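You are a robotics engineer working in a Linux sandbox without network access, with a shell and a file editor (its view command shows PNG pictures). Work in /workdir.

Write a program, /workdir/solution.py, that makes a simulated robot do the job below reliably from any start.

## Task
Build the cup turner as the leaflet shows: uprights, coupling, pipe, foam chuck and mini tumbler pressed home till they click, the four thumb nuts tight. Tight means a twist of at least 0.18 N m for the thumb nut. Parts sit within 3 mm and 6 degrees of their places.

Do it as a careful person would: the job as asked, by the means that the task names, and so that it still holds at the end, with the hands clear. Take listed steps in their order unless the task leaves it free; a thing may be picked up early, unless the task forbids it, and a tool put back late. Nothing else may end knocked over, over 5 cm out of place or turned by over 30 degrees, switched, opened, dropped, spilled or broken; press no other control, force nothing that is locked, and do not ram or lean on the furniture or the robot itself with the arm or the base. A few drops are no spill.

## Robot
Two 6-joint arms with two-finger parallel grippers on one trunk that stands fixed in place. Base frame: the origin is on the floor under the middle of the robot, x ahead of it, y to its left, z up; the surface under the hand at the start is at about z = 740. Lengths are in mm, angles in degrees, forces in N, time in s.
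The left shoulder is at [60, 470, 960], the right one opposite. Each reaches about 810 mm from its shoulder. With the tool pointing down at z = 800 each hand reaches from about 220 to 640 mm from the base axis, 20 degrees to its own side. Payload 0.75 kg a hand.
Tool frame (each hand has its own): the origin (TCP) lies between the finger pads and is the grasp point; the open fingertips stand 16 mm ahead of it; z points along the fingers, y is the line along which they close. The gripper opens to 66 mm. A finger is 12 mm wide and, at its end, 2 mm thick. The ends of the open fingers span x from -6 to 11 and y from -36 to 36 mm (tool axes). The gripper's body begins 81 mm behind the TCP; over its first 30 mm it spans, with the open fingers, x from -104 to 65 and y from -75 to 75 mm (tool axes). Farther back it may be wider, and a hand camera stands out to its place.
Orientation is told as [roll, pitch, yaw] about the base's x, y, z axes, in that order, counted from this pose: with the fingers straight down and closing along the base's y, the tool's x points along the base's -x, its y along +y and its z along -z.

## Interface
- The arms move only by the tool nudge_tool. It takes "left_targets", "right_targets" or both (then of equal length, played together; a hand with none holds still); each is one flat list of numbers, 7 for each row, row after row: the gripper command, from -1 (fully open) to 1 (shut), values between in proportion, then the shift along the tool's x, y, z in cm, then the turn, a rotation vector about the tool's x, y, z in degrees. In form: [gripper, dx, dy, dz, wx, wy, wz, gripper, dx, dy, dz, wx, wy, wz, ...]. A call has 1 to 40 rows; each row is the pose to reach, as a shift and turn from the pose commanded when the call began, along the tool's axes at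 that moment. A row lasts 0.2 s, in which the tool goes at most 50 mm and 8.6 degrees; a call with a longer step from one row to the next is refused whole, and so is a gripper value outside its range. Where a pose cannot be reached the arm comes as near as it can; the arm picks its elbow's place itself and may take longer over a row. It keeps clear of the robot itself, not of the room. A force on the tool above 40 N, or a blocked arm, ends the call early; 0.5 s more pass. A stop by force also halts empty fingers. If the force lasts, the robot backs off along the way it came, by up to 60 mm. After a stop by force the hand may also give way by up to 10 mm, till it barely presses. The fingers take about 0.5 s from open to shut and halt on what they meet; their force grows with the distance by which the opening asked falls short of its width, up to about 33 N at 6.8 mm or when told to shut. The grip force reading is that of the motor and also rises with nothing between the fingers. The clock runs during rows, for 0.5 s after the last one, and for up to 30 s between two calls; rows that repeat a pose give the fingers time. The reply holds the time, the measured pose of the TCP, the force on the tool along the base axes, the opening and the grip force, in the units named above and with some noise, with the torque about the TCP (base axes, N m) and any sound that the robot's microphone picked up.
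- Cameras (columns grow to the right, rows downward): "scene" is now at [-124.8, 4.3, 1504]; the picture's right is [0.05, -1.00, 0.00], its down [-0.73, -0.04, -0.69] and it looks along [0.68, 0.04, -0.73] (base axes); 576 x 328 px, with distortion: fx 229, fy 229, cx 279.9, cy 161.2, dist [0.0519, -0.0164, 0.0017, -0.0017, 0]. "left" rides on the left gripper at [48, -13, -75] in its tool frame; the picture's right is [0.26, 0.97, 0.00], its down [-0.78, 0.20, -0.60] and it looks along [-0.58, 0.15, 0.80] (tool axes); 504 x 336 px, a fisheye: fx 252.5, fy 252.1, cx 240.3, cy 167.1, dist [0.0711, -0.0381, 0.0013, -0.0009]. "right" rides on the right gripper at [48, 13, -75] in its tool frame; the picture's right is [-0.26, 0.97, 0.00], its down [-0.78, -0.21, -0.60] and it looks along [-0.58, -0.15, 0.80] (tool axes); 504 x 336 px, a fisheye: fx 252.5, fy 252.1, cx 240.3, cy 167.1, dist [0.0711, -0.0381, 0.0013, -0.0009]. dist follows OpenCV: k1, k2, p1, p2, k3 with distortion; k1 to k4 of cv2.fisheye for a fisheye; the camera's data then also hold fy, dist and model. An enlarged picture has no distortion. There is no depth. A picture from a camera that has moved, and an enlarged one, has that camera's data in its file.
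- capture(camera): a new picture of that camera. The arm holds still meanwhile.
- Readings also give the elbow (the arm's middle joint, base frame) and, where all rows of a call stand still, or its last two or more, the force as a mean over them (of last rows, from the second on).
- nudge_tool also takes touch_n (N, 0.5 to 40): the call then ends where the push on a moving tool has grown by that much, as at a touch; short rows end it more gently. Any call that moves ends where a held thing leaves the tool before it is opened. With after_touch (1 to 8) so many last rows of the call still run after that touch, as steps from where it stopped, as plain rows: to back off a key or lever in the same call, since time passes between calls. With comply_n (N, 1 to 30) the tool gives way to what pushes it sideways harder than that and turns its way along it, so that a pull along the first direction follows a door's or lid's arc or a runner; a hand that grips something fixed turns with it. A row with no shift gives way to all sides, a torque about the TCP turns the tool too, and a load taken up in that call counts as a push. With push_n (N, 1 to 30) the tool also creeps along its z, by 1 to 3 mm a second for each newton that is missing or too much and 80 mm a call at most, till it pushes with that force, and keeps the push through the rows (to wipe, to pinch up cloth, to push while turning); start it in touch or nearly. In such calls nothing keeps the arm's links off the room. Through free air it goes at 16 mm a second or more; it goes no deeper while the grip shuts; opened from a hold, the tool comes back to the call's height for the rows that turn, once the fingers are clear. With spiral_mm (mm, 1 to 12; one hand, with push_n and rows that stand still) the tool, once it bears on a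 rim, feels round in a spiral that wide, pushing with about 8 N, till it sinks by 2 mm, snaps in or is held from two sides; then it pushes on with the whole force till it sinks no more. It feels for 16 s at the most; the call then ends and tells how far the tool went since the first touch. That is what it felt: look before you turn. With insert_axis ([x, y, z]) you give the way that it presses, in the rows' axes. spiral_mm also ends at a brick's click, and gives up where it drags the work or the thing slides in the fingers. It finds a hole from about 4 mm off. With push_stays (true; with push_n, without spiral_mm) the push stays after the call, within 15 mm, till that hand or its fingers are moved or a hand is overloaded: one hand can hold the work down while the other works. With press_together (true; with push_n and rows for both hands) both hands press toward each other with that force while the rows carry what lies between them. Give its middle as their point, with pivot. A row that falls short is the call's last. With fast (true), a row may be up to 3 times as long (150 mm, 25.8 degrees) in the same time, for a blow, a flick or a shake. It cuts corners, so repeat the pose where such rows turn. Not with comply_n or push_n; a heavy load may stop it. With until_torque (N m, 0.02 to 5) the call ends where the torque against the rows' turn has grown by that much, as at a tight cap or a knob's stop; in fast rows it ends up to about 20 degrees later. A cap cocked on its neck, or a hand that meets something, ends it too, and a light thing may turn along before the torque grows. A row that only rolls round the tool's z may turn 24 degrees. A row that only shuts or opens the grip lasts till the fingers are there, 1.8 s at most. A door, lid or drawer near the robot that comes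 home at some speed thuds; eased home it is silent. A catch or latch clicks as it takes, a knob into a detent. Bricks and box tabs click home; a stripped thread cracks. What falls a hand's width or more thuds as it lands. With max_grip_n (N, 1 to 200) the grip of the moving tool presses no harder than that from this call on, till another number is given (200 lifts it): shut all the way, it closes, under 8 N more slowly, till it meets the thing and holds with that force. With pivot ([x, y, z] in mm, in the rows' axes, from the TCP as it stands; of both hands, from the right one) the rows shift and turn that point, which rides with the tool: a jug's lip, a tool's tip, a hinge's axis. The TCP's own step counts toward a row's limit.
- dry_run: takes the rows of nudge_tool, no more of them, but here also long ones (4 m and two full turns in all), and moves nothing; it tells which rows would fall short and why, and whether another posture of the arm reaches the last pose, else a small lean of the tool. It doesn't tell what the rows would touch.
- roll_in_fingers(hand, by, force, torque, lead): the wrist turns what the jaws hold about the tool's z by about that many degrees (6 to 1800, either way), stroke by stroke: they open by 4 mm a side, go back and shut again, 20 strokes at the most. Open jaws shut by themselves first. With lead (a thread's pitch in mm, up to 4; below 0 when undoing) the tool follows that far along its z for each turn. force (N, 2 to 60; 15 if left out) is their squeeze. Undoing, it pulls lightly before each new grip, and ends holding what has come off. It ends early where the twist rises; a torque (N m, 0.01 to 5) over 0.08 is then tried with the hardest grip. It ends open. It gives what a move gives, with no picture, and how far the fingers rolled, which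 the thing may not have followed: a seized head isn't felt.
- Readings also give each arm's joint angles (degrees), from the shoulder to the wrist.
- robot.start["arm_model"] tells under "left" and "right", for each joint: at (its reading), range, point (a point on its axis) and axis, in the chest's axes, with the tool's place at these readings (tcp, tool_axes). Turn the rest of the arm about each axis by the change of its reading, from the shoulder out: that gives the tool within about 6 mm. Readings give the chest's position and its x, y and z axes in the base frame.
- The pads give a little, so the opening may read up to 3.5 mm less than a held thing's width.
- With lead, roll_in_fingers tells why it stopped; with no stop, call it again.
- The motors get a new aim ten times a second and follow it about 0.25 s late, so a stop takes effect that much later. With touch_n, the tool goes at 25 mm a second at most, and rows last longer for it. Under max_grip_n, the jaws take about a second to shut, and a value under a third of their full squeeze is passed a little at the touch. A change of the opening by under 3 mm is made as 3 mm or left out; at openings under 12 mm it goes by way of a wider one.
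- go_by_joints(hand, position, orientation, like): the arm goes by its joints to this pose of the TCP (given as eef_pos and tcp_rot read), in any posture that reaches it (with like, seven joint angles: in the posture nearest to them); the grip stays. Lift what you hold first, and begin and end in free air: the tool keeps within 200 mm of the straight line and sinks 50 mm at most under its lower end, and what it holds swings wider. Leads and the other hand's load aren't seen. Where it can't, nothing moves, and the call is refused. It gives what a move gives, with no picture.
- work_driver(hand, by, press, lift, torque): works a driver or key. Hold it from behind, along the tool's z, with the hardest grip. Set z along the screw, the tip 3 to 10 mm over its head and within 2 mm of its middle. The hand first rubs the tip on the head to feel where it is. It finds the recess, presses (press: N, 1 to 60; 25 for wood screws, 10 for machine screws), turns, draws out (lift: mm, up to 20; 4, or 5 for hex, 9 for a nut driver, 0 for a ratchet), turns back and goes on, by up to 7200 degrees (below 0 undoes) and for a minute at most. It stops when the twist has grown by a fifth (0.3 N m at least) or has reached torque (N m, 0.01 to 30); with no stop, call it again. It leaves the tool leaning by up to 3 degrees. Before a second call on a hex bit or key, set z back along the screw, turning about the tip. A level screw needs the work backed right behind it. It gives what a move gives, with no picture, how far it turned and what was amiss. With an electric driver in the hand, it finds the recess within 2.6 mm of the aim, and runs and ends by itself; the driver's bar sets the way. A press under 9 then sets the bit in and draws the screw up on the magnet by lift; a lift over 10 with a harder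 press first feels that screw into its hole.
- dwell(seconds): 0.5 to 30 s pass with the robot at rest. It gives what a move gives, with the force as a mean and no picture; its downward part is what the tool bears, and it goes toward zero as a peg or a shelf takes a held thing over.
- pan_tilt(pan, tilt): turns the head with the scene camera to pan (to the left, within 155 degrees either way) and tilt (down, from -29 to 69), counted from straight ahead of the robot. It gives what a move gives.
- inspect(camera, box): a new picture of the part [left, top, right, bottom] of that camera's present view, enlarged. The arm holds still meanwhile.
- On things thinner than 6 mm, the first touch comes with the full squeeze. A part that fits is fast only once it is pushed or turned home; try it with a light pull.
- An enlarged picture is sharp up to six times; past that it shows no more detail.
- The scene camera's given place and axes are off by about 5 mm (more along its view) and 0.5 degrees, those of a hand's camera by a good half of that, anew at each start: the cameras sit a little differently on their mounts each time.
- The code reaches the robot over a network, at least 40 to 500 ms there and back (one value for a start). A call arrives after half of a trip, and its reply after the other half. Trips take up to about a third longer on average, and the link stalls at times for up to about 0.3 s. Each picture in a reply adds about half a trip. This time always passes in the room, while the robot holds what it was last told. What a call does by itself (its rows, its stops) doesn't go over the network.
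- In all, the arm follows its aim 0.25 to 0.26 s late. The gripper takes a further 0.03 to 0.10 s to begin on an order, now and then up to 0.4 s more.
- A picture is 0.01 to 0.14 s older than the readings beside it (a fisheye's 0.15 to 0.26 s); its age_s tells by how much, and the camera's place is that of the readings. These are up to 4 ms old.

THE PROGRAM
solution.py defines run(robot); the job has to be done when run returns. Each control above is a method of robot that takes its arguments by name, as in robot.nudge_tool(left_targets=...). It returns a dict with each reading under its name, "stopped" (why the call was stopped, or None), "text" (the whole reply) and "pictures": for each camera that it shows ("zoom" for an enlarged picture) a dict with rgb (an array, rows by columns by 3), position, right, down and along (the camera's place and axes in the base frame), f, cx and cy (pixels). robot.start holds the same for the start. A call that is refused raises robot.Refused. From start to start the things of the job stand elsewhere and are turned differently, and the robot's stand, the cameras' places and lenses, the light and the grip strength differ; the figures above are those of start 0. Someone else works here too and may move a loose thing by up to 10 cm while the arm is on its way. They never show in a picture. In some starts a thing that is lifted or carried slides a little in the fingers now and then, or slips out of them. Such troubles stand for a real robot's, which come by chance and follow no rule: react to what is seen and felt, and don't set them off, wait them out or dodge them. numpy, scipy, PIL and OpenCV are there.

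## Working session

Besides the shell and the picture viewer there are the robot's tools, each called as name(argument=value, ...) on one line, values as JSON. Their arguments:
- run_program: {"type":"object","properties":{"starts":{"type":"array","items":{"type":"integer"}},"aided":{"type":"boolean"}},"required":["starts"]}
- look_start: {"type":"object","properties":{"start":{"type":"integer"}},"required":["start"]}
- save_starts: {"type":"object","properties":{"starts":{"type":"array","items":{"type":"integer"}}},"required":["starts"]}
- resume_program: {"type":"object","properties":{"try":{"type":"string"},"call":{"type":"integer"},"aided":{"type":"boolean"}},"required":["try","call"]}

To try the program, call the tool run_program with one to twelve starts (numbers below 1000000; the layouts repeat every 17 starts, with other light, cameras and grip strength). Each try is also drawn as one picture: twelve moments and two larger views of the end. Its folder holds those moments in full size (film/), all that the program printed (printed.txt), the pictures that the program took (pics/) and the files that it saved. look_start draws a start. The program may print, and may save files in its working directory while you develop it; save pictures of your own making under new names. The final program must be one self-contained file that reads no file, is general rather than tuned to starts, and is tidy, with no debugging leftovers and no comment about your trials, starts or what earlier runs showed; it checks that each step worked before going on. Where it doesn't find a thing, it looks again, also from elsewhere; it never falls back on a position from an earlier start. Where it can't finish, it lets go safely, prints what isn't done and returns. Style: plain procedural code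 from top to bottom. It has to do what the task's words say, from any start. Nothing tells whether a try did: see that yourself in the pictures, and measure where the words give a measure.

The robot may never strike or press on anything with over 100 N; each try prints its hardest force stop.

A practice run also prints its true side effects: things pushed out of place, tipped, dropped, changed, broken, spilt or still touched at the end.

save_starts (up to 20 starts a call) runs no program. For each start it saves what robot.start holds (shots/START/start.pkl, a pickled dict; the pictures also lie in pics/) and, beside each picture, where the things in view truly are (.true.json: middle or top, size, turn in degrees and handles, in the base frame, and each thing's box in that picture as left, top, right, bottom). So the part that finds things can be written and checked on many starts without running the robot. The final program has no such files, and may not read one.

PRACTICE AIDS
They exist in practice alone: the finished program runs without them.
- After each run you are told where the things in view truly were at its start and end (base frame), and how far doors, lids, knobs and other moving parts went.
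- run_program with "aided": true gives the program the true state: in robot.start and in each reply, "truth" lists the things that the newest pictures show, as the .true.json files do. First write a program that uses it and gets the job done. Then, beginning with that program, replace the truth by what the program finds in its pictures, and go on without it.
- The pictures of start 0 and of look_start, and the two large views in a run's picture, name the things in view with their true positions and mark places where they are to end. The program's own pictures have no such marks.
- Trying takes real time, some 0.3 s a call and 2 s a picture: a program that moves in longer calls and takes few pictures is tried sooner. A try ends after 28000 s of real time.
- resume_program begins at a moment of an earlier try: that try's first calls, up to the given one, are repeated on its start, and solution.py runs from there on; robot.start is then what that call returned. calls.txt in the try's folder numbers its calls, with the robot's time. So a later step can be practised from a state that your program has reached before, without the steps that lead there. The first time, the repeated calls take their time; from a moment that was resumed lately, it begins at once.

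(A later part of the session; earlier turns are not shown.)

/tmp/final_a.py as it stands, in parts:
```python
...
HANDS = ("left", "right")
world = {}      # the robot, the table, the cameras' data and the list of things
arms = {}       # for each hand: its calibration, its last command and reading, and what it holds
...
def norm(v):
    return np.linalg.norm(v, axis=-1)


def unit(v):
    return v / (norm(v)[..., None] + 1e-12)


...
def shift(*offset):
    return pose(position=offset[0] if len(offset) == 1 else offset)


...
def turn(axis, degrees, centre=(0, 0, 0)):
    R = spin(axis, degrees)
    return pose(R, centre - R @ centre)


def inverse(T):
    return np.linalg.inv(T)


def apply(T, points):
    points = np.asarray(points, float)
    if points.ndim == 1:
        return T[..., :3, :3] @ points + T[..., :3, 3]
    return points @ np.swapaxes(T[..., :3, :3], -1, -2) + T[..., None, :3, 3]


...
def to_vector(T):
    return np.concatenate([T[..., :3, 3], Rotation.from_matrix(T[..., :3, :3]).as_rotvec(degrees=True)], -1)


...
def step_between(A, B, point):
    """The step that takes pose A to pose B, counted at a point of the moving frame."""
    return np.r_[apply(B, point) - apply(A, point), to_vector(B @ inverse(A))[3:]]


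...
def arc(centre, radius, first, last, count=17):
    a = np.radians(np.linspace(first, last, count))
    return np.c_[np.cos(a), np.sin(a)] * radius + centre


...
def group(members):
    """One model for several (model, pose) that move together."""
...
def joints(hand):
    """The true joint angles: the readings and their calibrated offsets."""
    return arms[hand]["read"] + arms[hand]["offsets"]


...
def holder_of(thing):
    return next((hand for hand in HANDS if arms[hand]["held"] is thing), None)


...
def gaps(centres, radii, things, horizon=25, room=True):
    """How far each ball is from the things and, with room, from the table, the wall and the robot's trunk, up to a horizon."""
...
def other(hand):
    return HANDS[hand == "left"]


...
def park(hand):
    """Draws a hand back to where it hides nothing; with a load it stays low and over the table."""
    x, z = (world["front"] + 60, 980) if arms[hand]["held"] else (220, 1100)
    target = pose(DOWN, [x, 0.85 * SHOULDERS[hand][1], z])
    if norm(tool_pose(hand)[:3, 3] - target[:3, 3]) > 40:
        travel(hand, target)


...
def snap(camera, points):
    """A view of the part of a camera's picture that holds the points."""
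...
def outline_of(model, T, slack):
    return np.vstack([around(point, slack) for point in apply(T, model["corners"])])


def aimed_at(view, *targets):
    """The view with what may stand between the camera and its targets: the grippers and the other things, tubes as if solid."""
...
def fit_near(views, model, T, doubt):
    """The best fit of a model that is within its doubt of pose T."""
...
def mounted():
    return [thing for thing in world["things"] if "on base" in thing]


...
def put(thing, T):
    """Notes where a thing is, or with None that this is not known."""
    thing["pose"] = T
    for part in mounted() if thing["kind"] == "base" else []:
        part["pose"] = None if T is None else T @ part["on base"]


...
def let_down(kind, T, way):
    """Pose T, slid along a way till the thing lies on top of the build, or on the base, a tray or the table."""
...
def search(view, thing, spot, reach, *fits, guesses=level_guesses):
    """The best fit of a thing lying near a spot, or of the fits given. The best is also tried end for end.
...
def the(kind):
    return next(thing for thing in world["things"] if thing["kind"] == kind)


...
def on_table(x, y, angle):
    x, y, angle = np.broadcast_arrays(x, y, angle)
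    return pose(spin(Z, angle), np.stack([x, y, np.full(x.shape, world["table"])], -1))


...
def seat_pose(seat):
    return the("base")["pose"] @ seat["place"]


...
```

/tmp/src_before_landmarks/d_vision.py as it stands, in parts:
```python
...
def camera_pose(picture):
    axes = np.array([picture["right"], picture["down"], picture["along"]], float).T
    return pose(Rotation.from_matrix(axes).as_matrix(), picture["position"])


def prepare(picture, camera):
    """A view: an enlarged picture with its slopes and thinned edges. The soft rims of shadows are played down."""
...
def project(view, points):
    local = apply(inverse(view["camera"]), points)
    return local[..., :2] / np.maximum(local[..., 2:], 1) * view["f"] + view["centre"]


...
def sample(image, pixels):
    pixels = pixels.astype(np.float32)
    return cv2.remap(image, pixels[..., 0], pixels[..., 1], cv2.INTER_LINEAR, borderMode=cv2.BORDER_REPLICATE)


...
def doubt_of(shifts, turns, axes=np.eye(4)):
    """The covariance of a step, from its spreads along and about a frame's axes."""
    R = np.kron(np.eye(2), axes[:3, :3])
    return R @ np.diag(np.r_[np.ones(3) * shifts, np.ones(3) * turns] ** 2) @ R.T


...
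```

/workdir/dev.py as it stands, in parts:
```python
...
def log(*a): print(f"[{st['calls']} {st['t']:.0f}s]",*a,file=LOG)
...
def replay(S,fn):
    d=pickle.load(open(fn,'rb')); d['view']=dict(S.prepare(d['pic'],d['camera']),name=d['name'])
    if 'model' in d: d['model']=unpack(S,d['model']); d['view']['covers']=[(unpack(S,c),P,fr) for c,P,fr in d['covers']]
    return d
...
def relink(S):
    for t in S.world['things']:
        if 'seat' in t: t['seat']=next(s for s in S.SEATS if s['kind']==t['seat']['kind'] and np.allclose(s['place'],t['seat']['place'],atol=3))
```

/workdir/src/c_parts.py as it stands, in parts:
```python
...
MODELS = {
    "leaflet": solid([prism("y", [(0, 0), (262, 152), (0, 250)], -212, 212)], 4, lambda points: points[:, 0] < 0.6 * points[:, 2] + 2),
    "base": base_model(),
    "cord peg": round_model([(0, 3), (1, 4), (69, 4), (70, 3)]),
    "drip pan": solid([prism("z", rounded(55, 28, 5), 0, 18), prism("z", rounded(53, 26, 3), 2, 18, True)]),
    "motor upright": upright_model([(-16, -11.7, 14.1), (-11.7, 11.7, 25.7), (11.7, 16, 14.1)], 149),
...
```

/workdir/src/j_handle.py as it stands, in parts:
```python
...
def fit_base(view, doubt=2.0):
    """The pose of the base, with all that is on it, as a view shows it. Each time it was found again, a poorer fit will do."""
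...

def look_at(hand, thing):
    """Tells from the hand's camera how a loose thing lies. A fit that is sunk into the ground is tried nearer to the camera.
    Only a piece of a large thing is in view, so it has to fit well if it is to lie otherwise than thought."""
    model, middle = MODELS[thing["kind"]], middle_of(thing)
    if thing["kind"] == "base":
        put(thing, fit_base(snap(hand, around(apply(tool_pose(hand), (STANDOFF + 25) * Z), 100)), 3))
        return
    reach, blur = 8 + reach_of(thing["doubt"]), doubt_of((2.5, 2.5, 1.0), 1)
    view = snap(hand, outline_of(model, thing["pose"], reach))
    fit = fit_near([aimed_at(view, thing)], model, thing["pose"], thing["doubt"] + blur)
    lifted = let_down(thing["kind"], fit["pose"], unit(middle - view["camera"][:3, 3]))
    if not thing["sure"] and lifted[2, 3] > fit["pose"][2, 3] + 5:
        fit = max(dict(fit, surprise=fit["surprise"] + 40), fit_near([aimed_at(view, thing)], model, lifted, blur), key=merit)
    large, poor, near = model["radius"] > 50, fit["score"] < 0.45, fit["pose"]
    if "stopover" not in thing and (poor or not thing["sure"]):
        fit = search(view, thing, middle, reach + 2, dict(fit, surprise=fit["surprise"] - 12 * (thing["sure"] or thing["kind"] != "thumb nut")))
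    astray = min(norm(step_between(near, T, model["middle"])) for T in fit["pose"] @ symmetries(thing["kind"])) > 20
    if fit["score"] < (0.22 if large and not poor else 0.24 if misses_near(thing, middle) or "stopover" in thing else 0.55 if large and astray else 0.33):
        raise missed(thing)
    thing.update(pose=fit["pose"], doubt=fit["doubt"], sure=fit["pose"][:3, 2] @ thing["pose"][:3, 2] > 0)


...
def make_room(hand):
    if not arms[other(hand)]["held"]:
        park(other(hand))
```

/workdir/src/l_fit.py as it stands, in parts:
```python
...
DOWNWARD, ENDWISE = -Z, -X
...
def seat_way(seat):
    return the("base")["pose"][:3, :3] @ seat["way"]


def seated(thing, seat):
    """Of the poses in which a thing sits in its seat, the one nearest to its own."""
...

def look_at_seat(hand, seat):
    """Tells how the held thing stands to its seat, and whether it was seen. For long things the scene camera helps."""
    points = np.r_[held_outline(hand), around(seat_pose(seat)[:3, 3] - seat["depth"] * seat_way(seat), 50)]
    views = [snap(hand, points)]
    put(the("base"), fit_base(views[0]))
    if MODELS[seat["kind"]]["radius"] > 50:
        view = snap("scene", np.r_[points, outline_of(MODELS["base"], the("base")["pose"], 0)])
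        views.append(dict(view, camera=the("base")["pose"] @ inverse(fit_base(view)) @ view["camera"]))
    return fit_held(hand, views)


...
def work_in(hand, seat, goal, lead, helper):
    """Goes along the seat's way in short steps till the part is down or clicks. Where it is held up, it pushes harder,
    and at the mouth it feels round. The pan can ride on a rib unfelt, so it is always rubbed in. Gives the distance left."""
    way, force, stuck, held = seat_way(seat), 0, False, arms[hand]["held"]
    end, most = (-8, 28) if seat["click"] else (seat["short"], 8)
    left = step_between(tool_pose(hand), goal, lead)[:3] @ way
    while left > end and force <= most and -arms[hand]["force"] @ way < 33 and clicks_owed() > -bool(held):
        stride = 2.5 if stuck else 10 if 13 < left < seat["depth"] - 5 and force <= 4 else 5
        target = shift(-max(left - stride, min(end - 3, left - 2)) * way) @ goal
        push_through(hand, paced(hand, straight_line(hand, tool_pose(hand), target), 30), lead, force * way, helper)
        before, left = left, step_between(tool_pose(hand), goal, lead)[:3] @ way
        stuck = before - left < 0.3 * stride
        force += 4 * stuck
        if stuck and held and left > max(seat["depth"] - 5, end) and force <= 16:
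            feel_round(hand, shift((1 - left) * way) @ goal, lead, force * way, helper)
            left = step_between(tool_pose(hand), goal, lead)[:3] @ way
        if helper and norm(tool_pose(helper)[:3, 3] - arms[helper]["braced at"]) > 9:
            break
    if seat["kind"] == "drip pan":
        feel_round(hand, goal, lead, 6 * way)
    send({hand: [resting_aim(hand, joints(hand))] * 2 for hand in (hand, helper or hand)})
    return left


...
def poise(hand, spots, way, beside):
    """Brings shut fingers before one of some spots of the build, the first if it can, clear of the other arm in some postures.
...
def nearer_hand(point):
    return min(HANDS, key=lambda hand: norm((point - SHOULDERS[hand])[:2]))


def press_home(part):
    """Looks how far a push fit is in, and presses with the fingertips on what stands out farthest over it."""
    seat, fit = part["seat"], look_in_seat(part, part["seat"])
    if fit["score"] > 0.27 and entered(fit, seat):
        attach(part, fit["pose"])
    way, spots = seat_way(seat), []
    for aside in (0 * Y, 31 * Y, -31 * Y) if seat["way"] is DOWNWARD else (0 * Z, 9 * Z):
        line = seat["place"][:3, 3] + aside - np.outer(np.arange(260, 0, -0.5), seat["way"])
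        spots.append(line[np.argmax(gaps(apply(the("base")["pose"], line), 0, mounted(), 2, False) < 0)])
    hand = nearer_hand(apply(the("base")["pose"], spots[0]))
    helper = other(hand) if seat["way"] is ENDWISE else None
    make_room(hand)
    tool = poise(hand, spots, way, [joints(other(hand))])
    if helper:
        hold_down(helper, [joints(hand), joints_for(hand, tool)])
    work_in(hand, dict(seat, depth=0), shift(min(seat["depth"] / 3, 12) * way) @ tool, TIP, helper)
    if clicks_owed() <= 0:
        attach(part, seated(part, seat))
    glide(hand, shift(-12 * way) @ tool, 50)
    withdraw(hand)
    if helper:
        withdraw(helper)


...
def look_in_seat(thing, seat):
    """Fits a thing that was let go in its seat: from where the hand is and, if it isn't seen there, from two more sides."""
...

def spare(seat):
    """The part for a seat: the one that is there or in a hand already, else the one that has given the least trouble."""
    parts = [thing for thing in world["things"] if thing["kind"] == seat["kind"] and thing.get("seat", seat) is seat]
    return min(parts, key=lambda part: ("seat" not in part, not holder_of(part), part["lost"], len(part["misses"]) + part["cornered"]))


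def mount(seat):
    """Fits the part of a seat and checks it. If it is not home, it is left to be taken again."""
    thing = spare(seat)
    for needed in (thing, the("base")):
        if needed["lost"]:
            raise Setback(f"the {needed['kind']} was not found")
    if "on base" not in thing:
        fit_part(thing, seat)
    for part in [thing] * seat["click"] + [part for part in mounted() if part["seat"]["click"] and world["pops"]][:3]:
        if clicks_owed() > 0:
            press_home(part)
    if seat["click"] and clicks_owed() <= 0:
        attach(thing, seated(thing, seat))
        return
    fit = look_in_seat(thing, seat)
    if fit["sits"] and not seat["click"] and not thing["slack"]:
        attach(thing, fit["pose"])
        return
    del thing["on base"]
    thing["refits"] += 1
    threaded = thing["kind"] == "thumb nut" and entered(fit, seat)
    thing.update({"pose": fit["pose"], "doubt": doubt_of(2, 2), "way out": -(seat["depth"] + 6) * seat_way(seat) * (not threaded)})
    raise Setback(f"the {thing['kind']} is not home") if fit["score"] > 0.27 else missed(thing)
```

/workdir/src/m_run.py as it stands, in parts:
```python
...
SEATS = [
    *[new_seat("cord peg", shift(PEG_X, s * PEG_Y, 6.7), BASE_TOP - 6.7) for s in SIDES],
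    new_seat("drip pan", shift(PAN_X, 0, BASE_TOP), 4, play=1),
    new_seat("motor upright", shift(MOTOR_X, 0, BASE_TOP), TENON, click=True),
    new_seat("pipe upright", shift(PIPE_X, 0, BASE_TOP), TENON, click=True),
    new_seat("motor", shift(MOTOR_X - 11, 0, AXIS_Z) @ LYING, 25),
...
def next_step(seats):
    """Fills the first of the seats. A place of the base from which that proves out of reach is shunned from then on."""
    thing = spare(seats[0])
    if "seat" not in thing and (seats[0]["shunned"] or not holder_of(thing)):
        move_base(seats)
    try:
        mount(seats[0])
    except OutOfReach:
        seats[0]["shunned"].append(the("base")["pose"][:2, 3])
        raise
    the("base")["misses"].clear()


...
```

View /tmp/m.jpg

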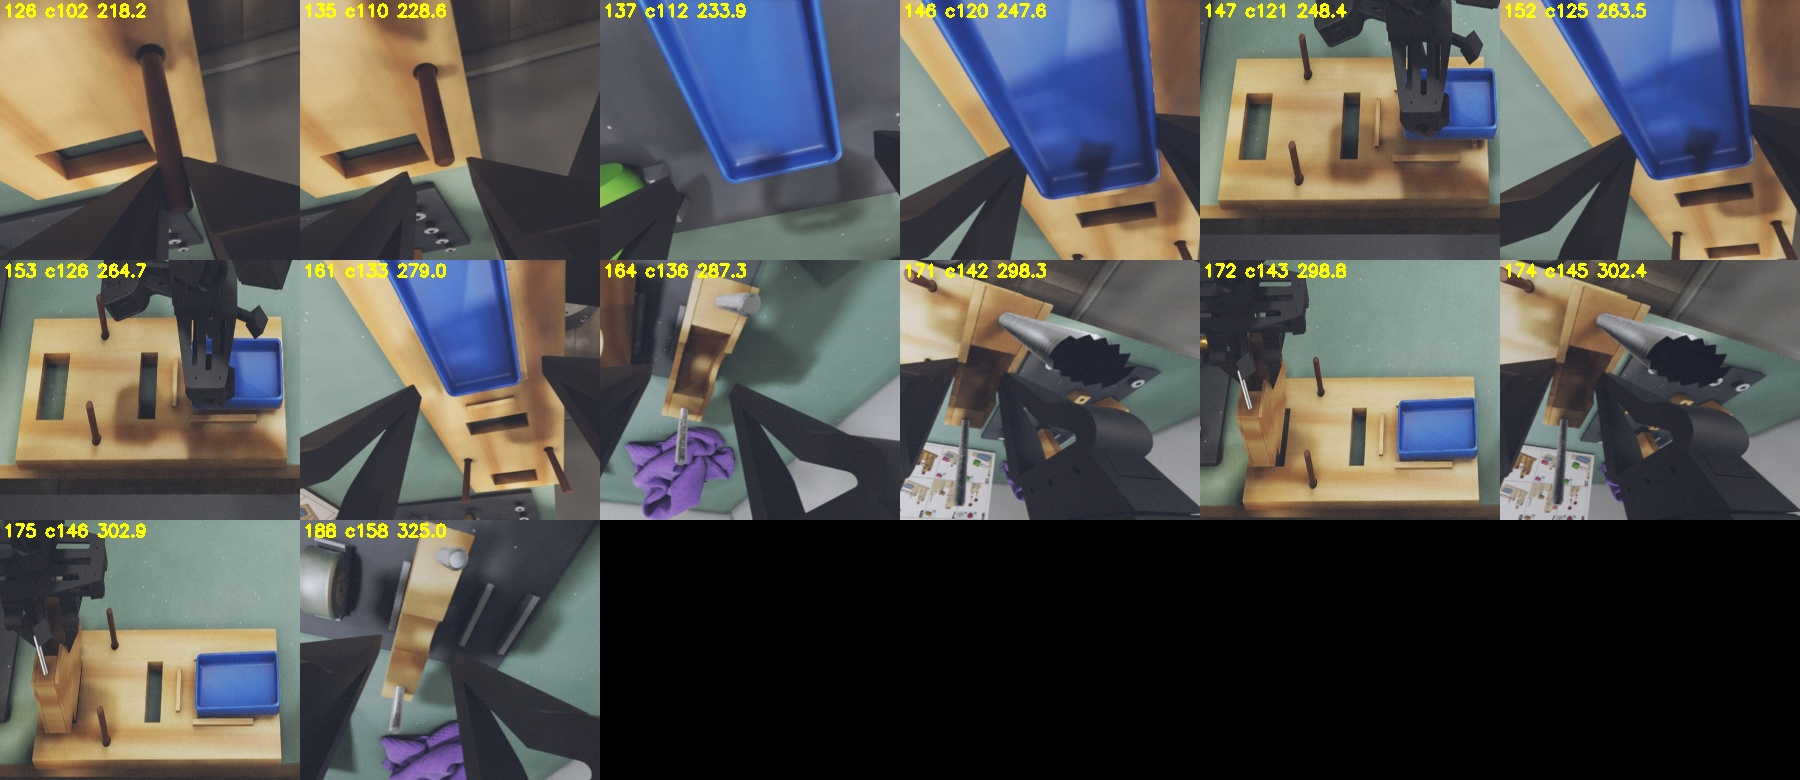

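View /tmp/m2.jpg

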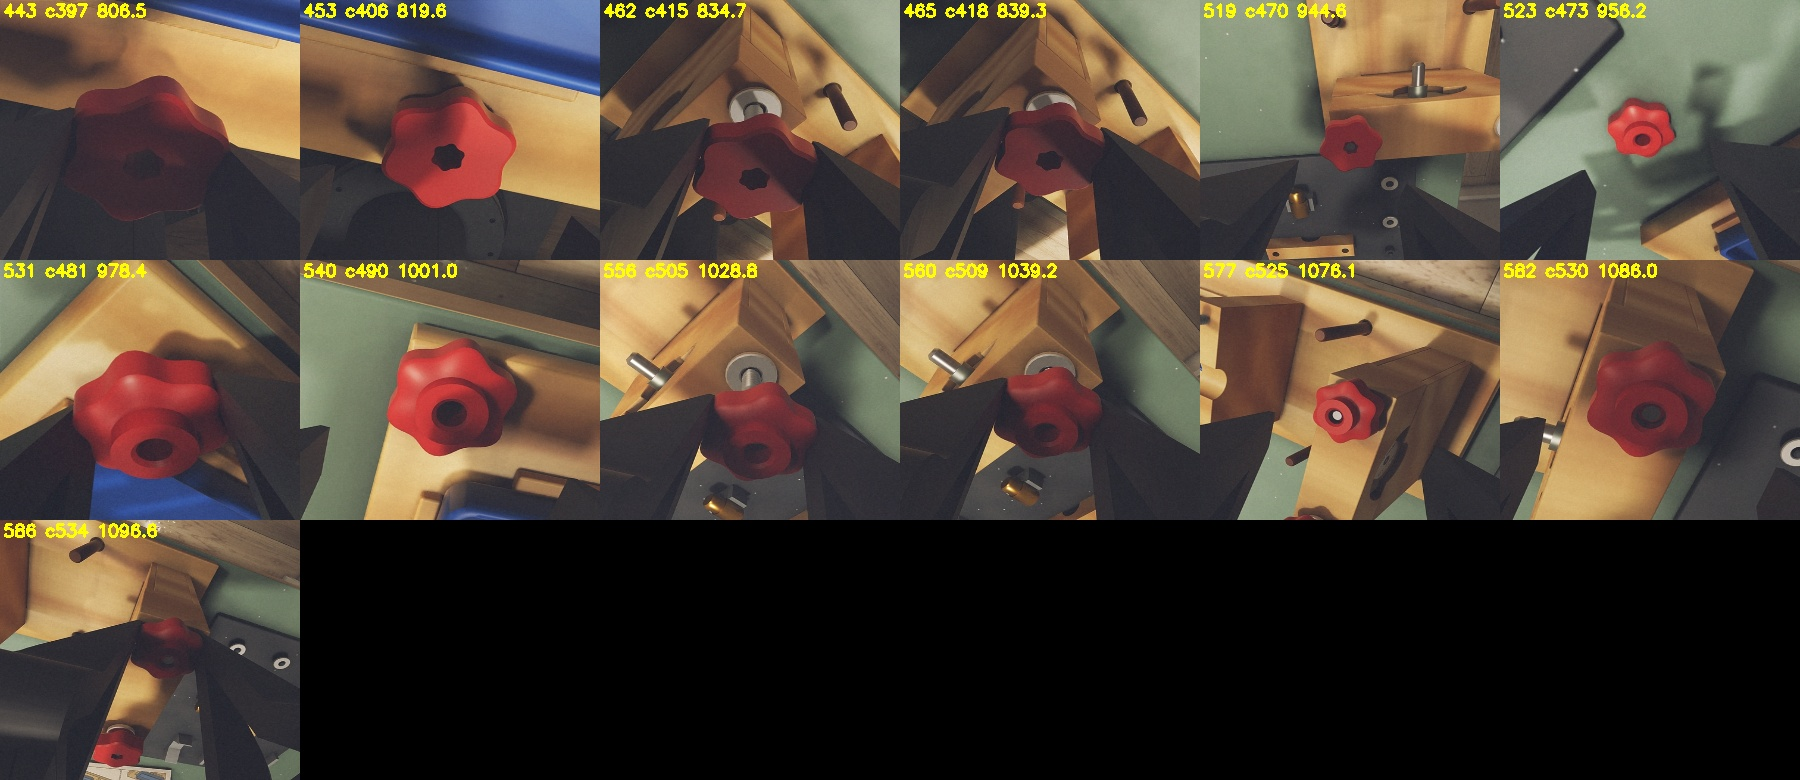

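```bash
cd /workdir; grep -n '"thumb nut":' src/c_parts.py | cut -c1-330; grep -n "def prepare" -A12 src/d_vision.py; grep -n "def camera_pose" -A3 src/*.py; cat runs/058_start404/pics/523_zoom.json | cut -c1-500; cat > /tmp/n1.py <<'E'
import os; os.environ['OPENBLAS_NUM_THREADS']='1'
import sys,json,glob,cv2,numpy as np; sys.path.insert(0,'/workdir'); import core as S
np.set_printoptions(suppress=True,precision=1,linewidth=150)
def load(f):
    p=json.load(open(f[:-3]+'json')); p['rgb']=cv2.imread(f)[...,::-1].copy()
    return dict(S.prepare(p,S.camera_pose({k:np.array(v) for k,v in p.items() if k in('position','right','down','along')})),name='right',covers=[]),p
m=S.MODELS['thumb nut']
if __name__=='__main__':
  for a in sys.argv[1:]:
    r,n=a.split(':'); v,p=load(f'/workdir/runs/058_start{r}/pics/{n}_zoom.png')
    red=(p['rgb'][...,0].astype(float)>1.7*p['rgb'][...,1])&(p['rgb'][...,0]>50)&(p['rgb'][...,2]>0.75*p['rgb'][...,1]); k,lab,st,c=cv2.connectedComponentsWithStats(red.astype(np.uint8)); i=1+st[1:,4].argmax()
    d=v['f']*30/np.sqrt(st[i,4]*4/np.pi); P=S.apply(v['camera'],np.r_[(c[i]-v['centre'])/v['f'],1]*d)
    out=[]
    for R in (np.eye(4),S.turn(S.X,180)):
        f=max((S.fit_near([v],m,S.shift(P)@S.turn(S.Z,h)@R@S.shift(0,0,-11),S.doubt_of(4,(4,4,10))) for h in (0,20,40)),key=S.merit)
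        g=S.fit_near([v],m,f['pose']@S.turn(S.X,180,(0,0,11)),S.doubt_of(1.5,1.5))
        out.append('%.2f su %.0f z %.1f -> flipped %.2f su %.0f'%(f['score'],f['surprise'],S.apply(f['pose'],[0,0,11])[2],g['score'],g['surprise']))
    print(a,'up',out[0],'| inv',out[1])
E
python /tmp/n1.py 404:523 404:540 404:453 404:531 404:556 404:462
```

```text
64:    "thumb nut": nut_model(),
78:            "thumb nut": 6, **dict.fromkeys(("cord peg", "motor", "washer", "coupling", "pipe", "foam chuck", "tumbler"), ROUND)}
88:    "motor": [ON_FACE, UPRIGHT, (0.69, 0, -0.72)], "thumb nut": [UPRIGHT, INVERTED, ON_EDGE, (0, 0.81, 0.59)],
92:LEANS = {"thumb nut": [tuple(spin(axis, tilt) @ Z) for tilt in (14, 28, 44, 64, 90, 155) for axis in (X, Y)]}
10:def prepare(picture, camera):
11-    """A view: an enlarged picture with its slopes and thinned edges. The soft rims of shadows are played down."""
12-    smooth = cv2.GaussianBlur(picture["rgb"].astype(np.float32), (0, 0), 1.1)
13-    level = smooth - 0.8 * cv2.GaussianBlur(smooth, (0, 0), 3.0)
14-    scale = 1 / (8 * np.sqrt(120 * (cv2.blur(cv2.blur(smooth.mean(2), (21, 21)), (21, 21)) + 20)))[..., None]
15-    gx, gy = cv2.Sobel(level, -1, 1, 0) * scale, cv2.Sobel(level, -1, 0, 1) * scale
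16-    xx, xy, yy = (cv2.GaussianBlur((a * b).sum(2), (0, 0), 0.7) for a, b in ((gx, gx), (gx, gy), (gy, gy)))
17-    strength = np.sqrt(np.hypot(xx - yy, 2 * xy))
18-    grain = max(float(np.median(np.sqrt(xx + yy))), 0.0015)
19-    twice = np.arctan2(2 * xy, xx - yy)
20-    u, v = np.meshgrid(np.arange(level.shape[1], dtype=np.float32), np.arange(level.shape[0], dtype=np.float32))
21-    du, dv = np.cos(twice / 2), np.sin(twice / 2)
22-    ridge = np.all([strength >= cv2.remap(strength, u + s * du, v + s * dv, cv2.INTER_LINEAR) for s in SIDES], 0)
src/d_vision.py:5:def camera_pose(picture):
src/d_vision.py-6-    axes = np.array([picture["right"], picture["down"], picture["along"]], float).T
src/d_vision.py-7-    return pose(Rotation.from_matrix(axes).as_matrix(), picture["position"])
src/d_vision.py-8-
{"position": [428.7, -118.4, 870.8], "right": [-0.729, 0.6771, 0.1008], "down": [0.5115, 0.4409, 0.7375], "along": [0.4549, 0.5892, -0.6677], "f": 520.4, "cx": 263.8, "cy": 424.8, "age_s": 0.212}
404:523 up 0.58 su 1 z 741.7 -> flipped 0.55 su 0 | inv 0.55 su 1 z 741.0 -> flipped 0.58 su 0
404:540 up 0.20 su 1 z 748.1 -> flipped 0.17 su 3 | inv 0.21 su 1 z 747.9 -> flipped 0.19 su 3
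404:453 up 0.30 su 3 z 760.1 -> flipped 0.26 su 0 | inv 0.26 su 2 z 759.4 -> flipped 0.30 su 0
404:531 up 0.31 su 7 z 793.3 -> flipped 0.31 su 0 | inv 0.31 su 7 z 792.6 -> flipped 0.31 su 0
404:556 up 0.07 su 0 z 879.3 -> flipped 0.06 su 0 | inv 0.11 su 9 z 886.0 -> flipped 0.11 su 0
404:462 up 0.12 su 4 z 894.2 -> flipped 0.09 su 1 | inv 0.14 su 4 z 885.8 -> flipped 0.12 su 0
```

```bash
cd /workdir; grep -n "def nut_model" -A10 src/c_parts.py | cut -c1-220; sed -n 22,28p src/d_vision.py; cat > /tmp/n2.py <<'E'
import sys; sys.path.insert(0,'/tmp'); from n1 import *; import dev,re
TOP=m['high'][2]; MID=float(sys.argv[1])
def contrast(v,T):
    end=TOP*(S.apply(S.inverse(T),v['camera'][:3,3])[2]>0)
    rings=np.array([np.c_[S.arc((0,0),r,0,345,24),np.full(24,end)] for r in (1.6,5.8)])
    hole,face=S.sample(v['rgb'][...,0].astype(np.float32),S.project(v,S.apply(T,rings)))
    return np.log((np.percentile(face,15)+8)/(np.percentile(hole,70)+8))
F=S.turn(S.X,180,(0,0,MID))
v,p=load('/workdir/runs/058_start404/pics/523_zoom.png')
red=(p['rgb'][...,0].astype(float)>1.7*p['rgb'][...,1])&(p['rgb'][...,0]>50)&(p['rgb'][...,2]>0.75*p['rgb'][...,1]); k,lab,st,c=cv2.connectedComponentsWithStats(red.astype(np.uint8)); i=1+st[1:,4].argmax()
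d=v['f']*30/np.sqrt(st[i,4]*4/np.pi); P=S.apply(v['camera'],np.r_[(c[i]-v['centre'])/v['f'],1]*d)
f=max((S.fit_near([v],m,S.shift(P)@S.turn(S.Z,h)@S.shift(0,0,-11),S.doubt_of(4,(4,4,10))) for h in (0,20,40)),key=S.merit)
print('523 (wrong upright): own %.2f flipped %.2f'%(contrast(v,f['pose']),contrast(v,f['pose']@F)))
R=[]
for lg in sorted(glob.glob('/workdir/runs/05[123]_*/log.txt')):
    L=open(lg).read().split('\n')
    for j,l in enumerate(L):
        g=re.search(r'#(\d+) (search )?thumb nut (left|right) sc',l)
        if g and ('settle' in L[j+1]):
            try: d=dev.replay(S,lg[:-7]+'ov/%03d.pkl'%int(g[1]))
            except Exception as e: continue
            T=d['fit']['pose']; R.append((T[2,2],d['fit']['score'],contrast(d['view'],T),contrast(d['view'],T@F),lg[14:26],g[1]))
A=np.array([r[:4] for r in R]); print(len(R))
for nm,k in (('up',A[:,0]>0.8),('inv',A[:,0]<-0.8),('else',abs(A[:,0])<=0.8)):
    print(nm,k.sum(),'own',np.percentile(A[k,2],[0,5,25,50,75]).round(2).tolist(),'flip',np.percentile(A[k,3],[25,50,75,95,100]).round(2).tolist())
for r in sorted(R,key=lambda r:r[2]-r[3])[:10]: print(np.round(r[:4],2).tolist(),r[4:])
E
python /tmp/n2.py 11
```

```text
37:def nut_model():
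38-    body = lathe("z", [(0, 7.6), (6.4, 7.6), (6.6, 13.95), (14.8, 13.95), (16, 12.95)], ripple=0.086)
39-    return solid([body, prism("z", 0.24 * body["rings"][2, :, :2], 0, 16, True)], 0.5)
40-
41-
42-def round_model(profile, bore=None, step=1.0):
43-    """A part that is round about z; a bore (radius, depth) opens at z = 0."""
44-    return solid([lathe("z", profile)] + ([rod("z", bore[0], 0, bore[1], cut=True)] if bore else []), step)
45-
46-
47-def tray_model(holders):
    ridge = np.all([strength >= cv2.remap(strength, u + s * du, v + s * dv, cv2.INTER_LINEAR) for s in SIDES], 0)
    weight = ridge * strength ** 2 / (strength ** 2 + (3 * grain) ** 2)
    return dict(rgb=smooth, f=picture["f"], centre=np.array([picture["cx"], picture["cy"]]), camera=camera,
                size=np.array(level.shape[1::-1]), slopes=(gx, gy), grain=grain, blurred={}, covers=(),
                edges=np.dstack([weight * np.cos(twice), weight * np.sin(twice)]).astype(np.float32))


523 (wrong upright): own -0.23 flipped 0.68
165
up 144 own [0.31, 0.45, 0.72, 0.85, 1.05] flip [-0.31, -0.03, 0.09, 0.48, 1.26]
inv 5 own [0.38, 0.48, 0.9, 0.99, 1.11] flip [0.33, 0.51, 0.75, 0.89, 0.92]
else 16 own [-0.14, -0.12, 0.13, 0.38, 0.89] flip [-0.1, -0.04, 0.17, 0.51, 0.97]
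[-0.05, 0.8, -0.01, 0.25] ('053_start270', '355')
[1.0, 0.84, 0.41, 0.56] ('053_start267', '296')
[1.0, 0.86, 0.45, 0.56] ('052_start246', '313')
[1.0, 0.89, 0.31, 0.39] ('052_start242', '308')
[1.0, 0.87, 0.37, 0.45] ('053_start267', '308')
[-0.0, 0.68, -0.14, -0.09] ('052_start238', '265')
[-0.0, 0.53, -0.11, -0.06] ('051_start224', '265')
[1.0, 0.84, 0.45, 0.49] ('052_start245', '242')
[1.0, 0.84, 0.45, 0.48] ('052_start245', '225')
[1.0, 0.9, 0.77, 0.78] ('051_start223', '243')
```

```bash
cd /workdir; cat > /tmp/e3.py <<'E'
import sys; sys.path.insert(0,'/tmp'); from ed import *
sub('src/j_handle.py','''def look_at(hand, thing):''','''def hole_contrast(view, T):
    """How much darker the picture is at the hole than at the face around it, if a nut lies at pose T."""
    end = MODELS["thumb nut"]["high"][2] * (T[2, 2] > 0)
    rings = np.array([np.c_[arc((0, 0), radius, 0, 345, 24), np.full(24, end)] for radius in (1.6, 5.8)])
    hole, face = sample(view["rgb"][..., 0].copy(), project(view, apply(T, rings)))
    return np.log((np.percentile(face, 15) + 8) / (np.percentile(hole, 70) + 8))


def right_way_up(view, T):
    """Pose T of a nut, or that upside down. Its outline is much the same either way, but the place of its hole tells."""
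    flipped = T @ turn(X, 180, 11.3 * Z)
    if abs(T[2, 2]) > 0.8 and hole_contrast(view, T) < min(0.2, hole_contrast(view, flipped) - 0.4):
        return let_down("thumb nut", flipped, unit(flipped[:3, 3] - view["camera"][:3, 3]))
    return T


def look_at(hand, thing):''')
sub('src/j_handle.py','''    thing.update(pose=fit["pose"], doubt=fit["doubt"], sure=''','''    if thing["kind"] == "thumb nut" and "stopover" not in thing and "seat" not in thing:
        fit["pose"] = right_way_up(view, fit["pose"])
    thing.update(pose=fit["pose"], doubt=fit["doubt"], sure=''')
sub('src/l_fit.py','''def look_at_seat(hand, seat):''','''def overview(points):
    """The scene camera's view of the base and some points, set right by where it shows the base."""
    view = snap("scene", np.r_[points, outline_of(MODELS["base"], the("base")["pose"], 0)])
    return dict(view, camera=the("base")["pose"] @ inverse(fit_base(view)) @ view["camera"])


def look_at_seat(hand, seat):''')
sub('src/l_fit.py','''        view = snap("scene", np.r_[points, outline_of(MODELS["base"], the("base")["pose"], 0)])
        views.append(dict(view, camera=the("base")["pose"] @ inverse(fit_base(view)) @ view["camera"]))
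''','''        views.append(overview(points))
''')
sub('src/l_fit.py','''def spare(seat):''','''def look_at_pan(pan, seat, fit):
    """A hand sees only one end of the pan and may take its floor for its rim. The scene camera sees all of it, and can overrule a fit."""
    model = MODELS["drip pan"]
    for hand in HANDS:
        park(hand)
    view = aimed_at(overview(outline_of(model, fit["pose"], 30)), pan)
    near, wide = (fit_near([view], model, fit["pose"], doubt_of((spread, spread, 1), 1.5)) for spread in (1, 14))
    if wide["score"] > max(near["score"] + 0.08, 0.4) and norm(step_between(seated(wide, seat), wide["pose"], model["middle"])[:2]) > 4:
        return dict(wide, sits=False)
    return fit


def spare(seat):''')
sub('src/l_fit.py','''    fit = look_in_seat(thing, seat)
    if fit["sits"] and''','''    fit = look_in_seat(thing, seat)
    if thing["kind"] == "drip pan":
        fit = look_at_pan(thing, seat, fit)
    if fit["sits"] and''')
sub('src/l_fit.py','''    hand = nearer_hand(apply(the("base")["pose"], spots[0]))
    helper = other(hand) if seat["way"] is ENDWISE else None
    make_room(hand)
    tool = poise(hand, spots, way, [joints(other(hand))])
''','''    hand = nearer_hand(apply(the("base")["pose"], spots[0]))
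    make_room(hand)
    try:
        tool = poise(hand, spots, way, [joints(other(hand))])
    except OutOfReach:
        hand = other(hand)
        make_room(hand)
        tool = poise(hand, spots, way, [joints(other(hand))])
    helper = other(hand) if seat["way"] is ENDWISE else None
''')
sub('src/m_run.py','''    if "seat" not in thing and (seats[0]["shunned"] or not holder_of(thing)):''','''    if seats[0]["shunned"] and ("on base" in thing or "seat" not in thing) or "seat" not in thing and not holder_of(thing):''')
E
python /tmp/e3.py; ./build.sh
cat > /tmp/p2.py <<'E'
import sys; sys.path.insert(0,'/tmp'); from n1 import *; import dev,re,pickle
pan=S.MODELS['drip pan']; place=S.SEATS[2]['place']
def test(v,B0,label):
    g=S.group([(S.MODELS['base'],np.eye(4)),(pan,place)]); b=S.fit_near([v],g,B0,S.doubt_of((8,8,1.5),(.4,.4,3))); T=b['pose']@place
    v=dict(v,covers=[(S.MODELS['base'],b['pose'],-0.9)])
    near,wide=(S.fit_near([v],pan,T,S.doubt_of((s,s,1),1.5)) for s in (1,14))
    print(label,'base %.2f near %.2f wide %.2f'%(b['score'],near['score'],wide['score']),S.to_vector(S.inverse(T)@wide['pose']),flush=True)
for n in ('172','175'):
    v,p=load(f'/workdir/runs/058_start408/pics/{n}_zoom.png')
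    best=max((S.fit_near([v],S.MODELS['base'],S.shift(x,y,740)@S.turn(S.Z,-90),S.doubt_of((12,12,3),(.5,.5,3))) for x in (290,310) for y in (60,90,120)),key=S.merit)
    test(v,best['pose'],'408 '+n)
for lg in sorted(glob.glob('/workdir/runs/05[34]_*/log.txt')):
    L=open(lg).read(); 
    if '=== SEAT 4' not in L: continue
    g=re.search(r'#(\d+) base\+ scene',L[L.index('=== SEAT 3'):]); d=dev.replay(S,lg[:-7]+'ov/%03d.pkl'%int(g[1])); test(dict(d['view'],covers=[]),d['fit']['pose'],lg[14:26])
E
python /tmp/p2.py &
cat > /tmp/p3.py <<'E'
import sys; sys.path.insert(0,'/tmp'); from n1 import *; import dev,pickle
for run in ('053_start268','053_start267'):
  w,a,_=pickle.load(open(f'/workdir/runs/{run}/state_20.pkl','rb')); S.world.update(w); S.arms.update(a); dev.relink(S)
  class Done(Exception): pass
  def stop(*a): raise Done
  S.set_opening=stop
  part=S.the('tumbler'); seat=part['seat']
  for t in S.world['things']:
    if t['kind'] in S.TRAYS or t['kind']=='leaflet': t['pose']=None
  for x,y in ((424,135),(464,159),(424,90),(360,54),(300,96),(310,59),(360,-55)):
    S.put(S.the('base'),S.on_table(x,y,-90)); way=S.seat_way(seat); spots=[]
    for aside in (0*S.Z,9*S.Z):
        line=seat['place'][:3,3]+aside-np.outer(np.arange(260,0,-0.5),seat['way']); spots.append(line[np.argmax(S.gaps(S.apply(S.the('base')['pose'],line),0,S.mounted(),2,False)<0)])
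    r=[]
    for h in S.HANDS:
        try: S.poise(h,spots,way,[S.joints(S.other(h))])
        except Done: r.append(h+' ok')
        except S.OutOfReach: r.append(h+' NO')
    print(run,x,y,r,S.nearer_hand(S.apply(S.the('base')['pose'],spots[0])),spots[0])
E
python /tmp/p3.py; wait; awk '$2>1640 && $2<1740' runs/058_start402/calls.txt | awk '{printf "%s %s %s;",$1,$2,substr($4,1,1)}'
```

```text
053_start268 424 135 ['left NO', 'right ok'] left [117.    0.  101.7]
053_start268 464 159 ['left NO', 'right ok'] left [117.    0.  101.7]
053_start268 424 90 ['left NO', 'right ok'] right [117.    0.  101.7]
053_start268 360 54 ['left NO', 'right ok'] right [117.    0.  101.7]
053_start268 300 96 ['left NO', 'right ok'] right [117.    0.  101.7]
053_start268 310 59 ['left NO', 'right ok'] right [117.    0.  101.7]
053_start268 360 -55 ['left NO', 'right ok'] right [117.    0.  101.7]
053_start267 424 135 ['left NO', 'right ok'] left [117.    0.  101.7]
053_start267 464 159 ['left NO', 'right ok'] left [117.    0.  101.7]
053_start267 424 90 ['left NO', 'right ok'] right [117.    0.  101.7]
053_start267 360 54 ['left NO', 'right ok'] right [117.    0.  101.7]
053_start267 300 96 ['left NO', 'right ok'] right [117.    0.  101.7]
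053_start267 310 59 ['left NO', 'right ok'] right [117.    0.  101.7]
053_start267 360 -55 ['left NO', 'right ok'] right [117.    0.  101.7]
408 172 base 0.52 near 0.40 wide 0.60 [19.6  0.2 -0.2 -1.  -1.   0.8]
408 175 base 0.52 near 0.41 wide 0.61 [19.4  0.1 -0.1 -0.9 -1.2  0.6]
053_start260 base 0.63 near 0.67 wide 0.68 [ 1.6 -1.1 -0.2 -0.5 -0.3  0.2]
053_start265 base 0.60 near 0.68 wide 0.69 [ 1.7 -1.8 -0.4 -2.1  0.3  0.3]
053_start267 base 0.67 near 0.61 wide 0.61 [ 0.1 -0.9 -0.1 -1.1 -0.4 -0. ]
053_start268 base 0.66 near 0.69 wide 0.70 [ 2.   1.2  0.  -0.6  0.2 -0.1]
053_start270 base 0.67 near 0.77 wide 0.81 [-0.4 -2.1  0.4 -1.9 -0.4  0.1]
053_start285 base 0.69 near 0.63 wide 0.65 [-0.  -0.3 -0.1  0.   0.4 -0.2]
054_start262 base 0.63 near 0.59 wide 0.61 [-1.9 -1.1  0.1 -0.5 -0.3 -0.5]
054_start269 base 0.54 near 0.64 wide 0.63 [ 1.6 -1.7 -0.3 -1.2  0.1  0.4]
054_start285 base 0.67 near 0.66 wide 0.65 [ 0.1 -1.1 -0.1  0.  -0.   0.1]
054_start294 base 0.61 near 0.62 wide 0.65 [-1.7  1.7  0.1 -0.2  0.3 -0.6]
054_start296 base 0.68 near 0.70 wide 0.69 [-0.4  0.6  0.1 -1.1  0.   0.1]
054_start300 base 0.65 near 0.68 wide 0.67 [ 0.1  0.9  0.2 -0.9 -0.4  0.1]
054_start302 base 0.69 near 0.61 wide 0.66 [ 0.5 -0.8  0.  -0.2 -0.2 -0.1]
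054_start303 base 0.60 near 0.69 wide 0.71 [-1.1  0.8 -0.3 -1.5  0.7  0.4]
799 1641.1 n;800 1645.3 n;801 1647.1 n;802 1649.9 n;803 1652.0 n;804 1653.9 n;805 1655.0 n;806 1656.1 n;807 1656.3 i;808 1657.1 i;809 1660.5 n;810 1661.8 n;811 1663.1 n;812 1664.4 n;813 1665.7 n;814 1667.0 n;815 1667.2 i;816 1668.1 i;817 1671.0 n;818 1672.3 n;819 1673.8 n;820 1675.3 n;821 1676.8 n;822 1678.2 n;823 1679.7 n;824 1681.2 n;825 1682.8 n;826 1684.0 n;827 1685.4 n;828 1686.7 n;829 1687.8 n;830 1688.8 n;831 1690.1 n;832 1691.4 n;833 1692.7 n;834 1694.0 n;835 1695.4 n;836 1696.5 n;837 1698.3 n;838 1700.4 n;839 1700.7 i;840 1705.6 n;841 1708.0 n;842 1708.2 i;843 1712.2 n;844 1712.3 i;845 1714.6 n;846 1715.7 n;847 1719.1 n;848 1722.1 n;849 1722.2 i;850 1726.1 n;851 1726.3 i;852 1730.1 n;853 1730.3 i;854 1732.6 n;855 1733.7 n;856 1737.2 n;
```

```bash
cd /workdir; python - <<'E'
import sys; sys.path.insert(0,'/tmp'); from ed import *
sub('src/m_run.py','''    if seats[0]["shunned"] and ("on base" in thing or "seat" not in thing) or "seat" not in thing and not holder_of(thing):''','''    if "seat" not in thing and (seats[0]["shunned"] or not holder_of(thing)):''')
E
./build.sh; (timeout 200 python tools/fake.py 11 2>&1 | tail -2 | cut -c1-400) &
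cat > /tmp/p4.py <<'E'
import sys; sys.path.insert(0,'/tmp'); from n1 import *; import dev,pickle,re
run='/workdir/runs/054_start294/'
w,a,_=pickle.load(open(run+'state_3.pkl','rb')); S.world.update(w); S.arms.update(a); dev.relink(S)
L=open(run+'log.txt').read(); n=int(re.search(r'#(\d+) base\+ scene',L[L.index('=== SEAT 3'):])[1]); d=dev.replay(S,run+'ov/%03d.pkl'%n)
S.park=lambda h:None; S.snap=lambda c,p:d['view']; pan=S.the('drip pan'); seat=pan['seat']
f=dict(pose=pan['pose'],score=.5,sits=True); print('good pan stays',S.look_at_pan(pan,seat,f) is f)
s2=dict(seat,place=S.shift(-18,0,0)@seat['place']); f=dict(pose=S.seat_pose(s2),score=.5,sits=True); r=S.look_at_pan(pan,s2,f); print('shifted',r['sits'],r['score'],r['pose'][:3,3],pan['pose'][:3,3])
v,p=load('/workdir/runs/058_start404/pics/523_zoom.png')
red=(p['rgb'][...,0].astype(float)>1.7*p['rgb'][...,1])&(p['rgb'][...,0]>50)&(p['rgb'][...,2]>0.75*p['rgb'][...,1]); k,lab,st,c=cv2.connectedComponentsWithStats(red.astype(np.uint8)); i=1+st[1:,4].argmax()
dd=v['f']*30/np.sqrt(st[i,4]*4/np.pi); P=S.apply(v['camera'],np.r_[(c[i]-v['centre'])/v['f'],1]*dd)
f=max((S.fit_near([v],m,S.shift(P)@S.turn(S.Z,h)@S.shift(0,0,-11),S.doubt_of(4,(4,4,10))) for h in (0,20,40)),key=S.merit)
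S.world['things']=[]; S.world['table']=736; print(f['pose'][2],S.right_way_up(v,f['pose'])[2])
c=0;n=0
for lg in sorted(glob.glob('/workdir/runs/05[123]_*/log.txt')):
    L=open(lg).read().split('\n')
    for j,l in enumerate(L):
        g=re.search(r'#(\d+) (search )?thumb nut (left|right) sc',l)
        if g and ('settle' in L[j+1]):
            d=dev.replay(S,lg[:-7]+'ov/%03d.pkl'%int(g[1])); T=d['fit']['pose']; n+=1; c+=S.right_way_up(d['view'],T) is not T
print('false flips',c,'of',n)
E
python /tmp/p4.py; wait; cp core.py solution.py; python -c "import ast;ast.parse(open('/workdir/solution.py').read())"; diff /tmp/final_a.py solution.py | grep -c '^[<>]'
```

```text
good pan stays True
shifted False 0.6479875901957792 [413.3  30.3 761.3] [411.3  29.2 761.2]
[ -0.    0.    1.  730.7] [ -0.   -0.   -1.  752.2]
false flips 0 of 165
                        ~~~~^^^^^^^
KeyError: 'rgb'
50
```

```bash
cd /workdir; grep -n "S.snap\|S.fit_near" tools/fake.py | head -3 | cut -c1-160; sed -i '0,/^\( *\)S\.snap *=/s//\1S.right_way_up=lambda v,T:T; S.snap=/' tools/fake.py; timeout 150 python tools/fake.py 11 2>&1 | tail -3 | cut -c1-300; cmp core.py solution.py
```

```text
45:    S.snap=snap; S.aimed_at=lambda v,*a:v
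46:    S.fit_near=lambda v,m,T,d:dict(pose=T,score=.8,doubt=S.doubt_of(.3,.3),surprise=0)
11 t 1249 calls 400 pics 103 cpu 109 BASE [412. 100.] | cord peg l[-11, -48] R<0 R>air90 L<air90 L>seat0 | cord peg R<45 R>seat45 | drip pan R<15 R>seat15 | pipe upright L<15 L>seat15 | motor L<15 L>seat0 | thumb nut R<15 R>stop15 L<0 L>seat0 | thumb nut R<15 R>stop15 L<0 L>seat0 | coupling L<0 L>se
```

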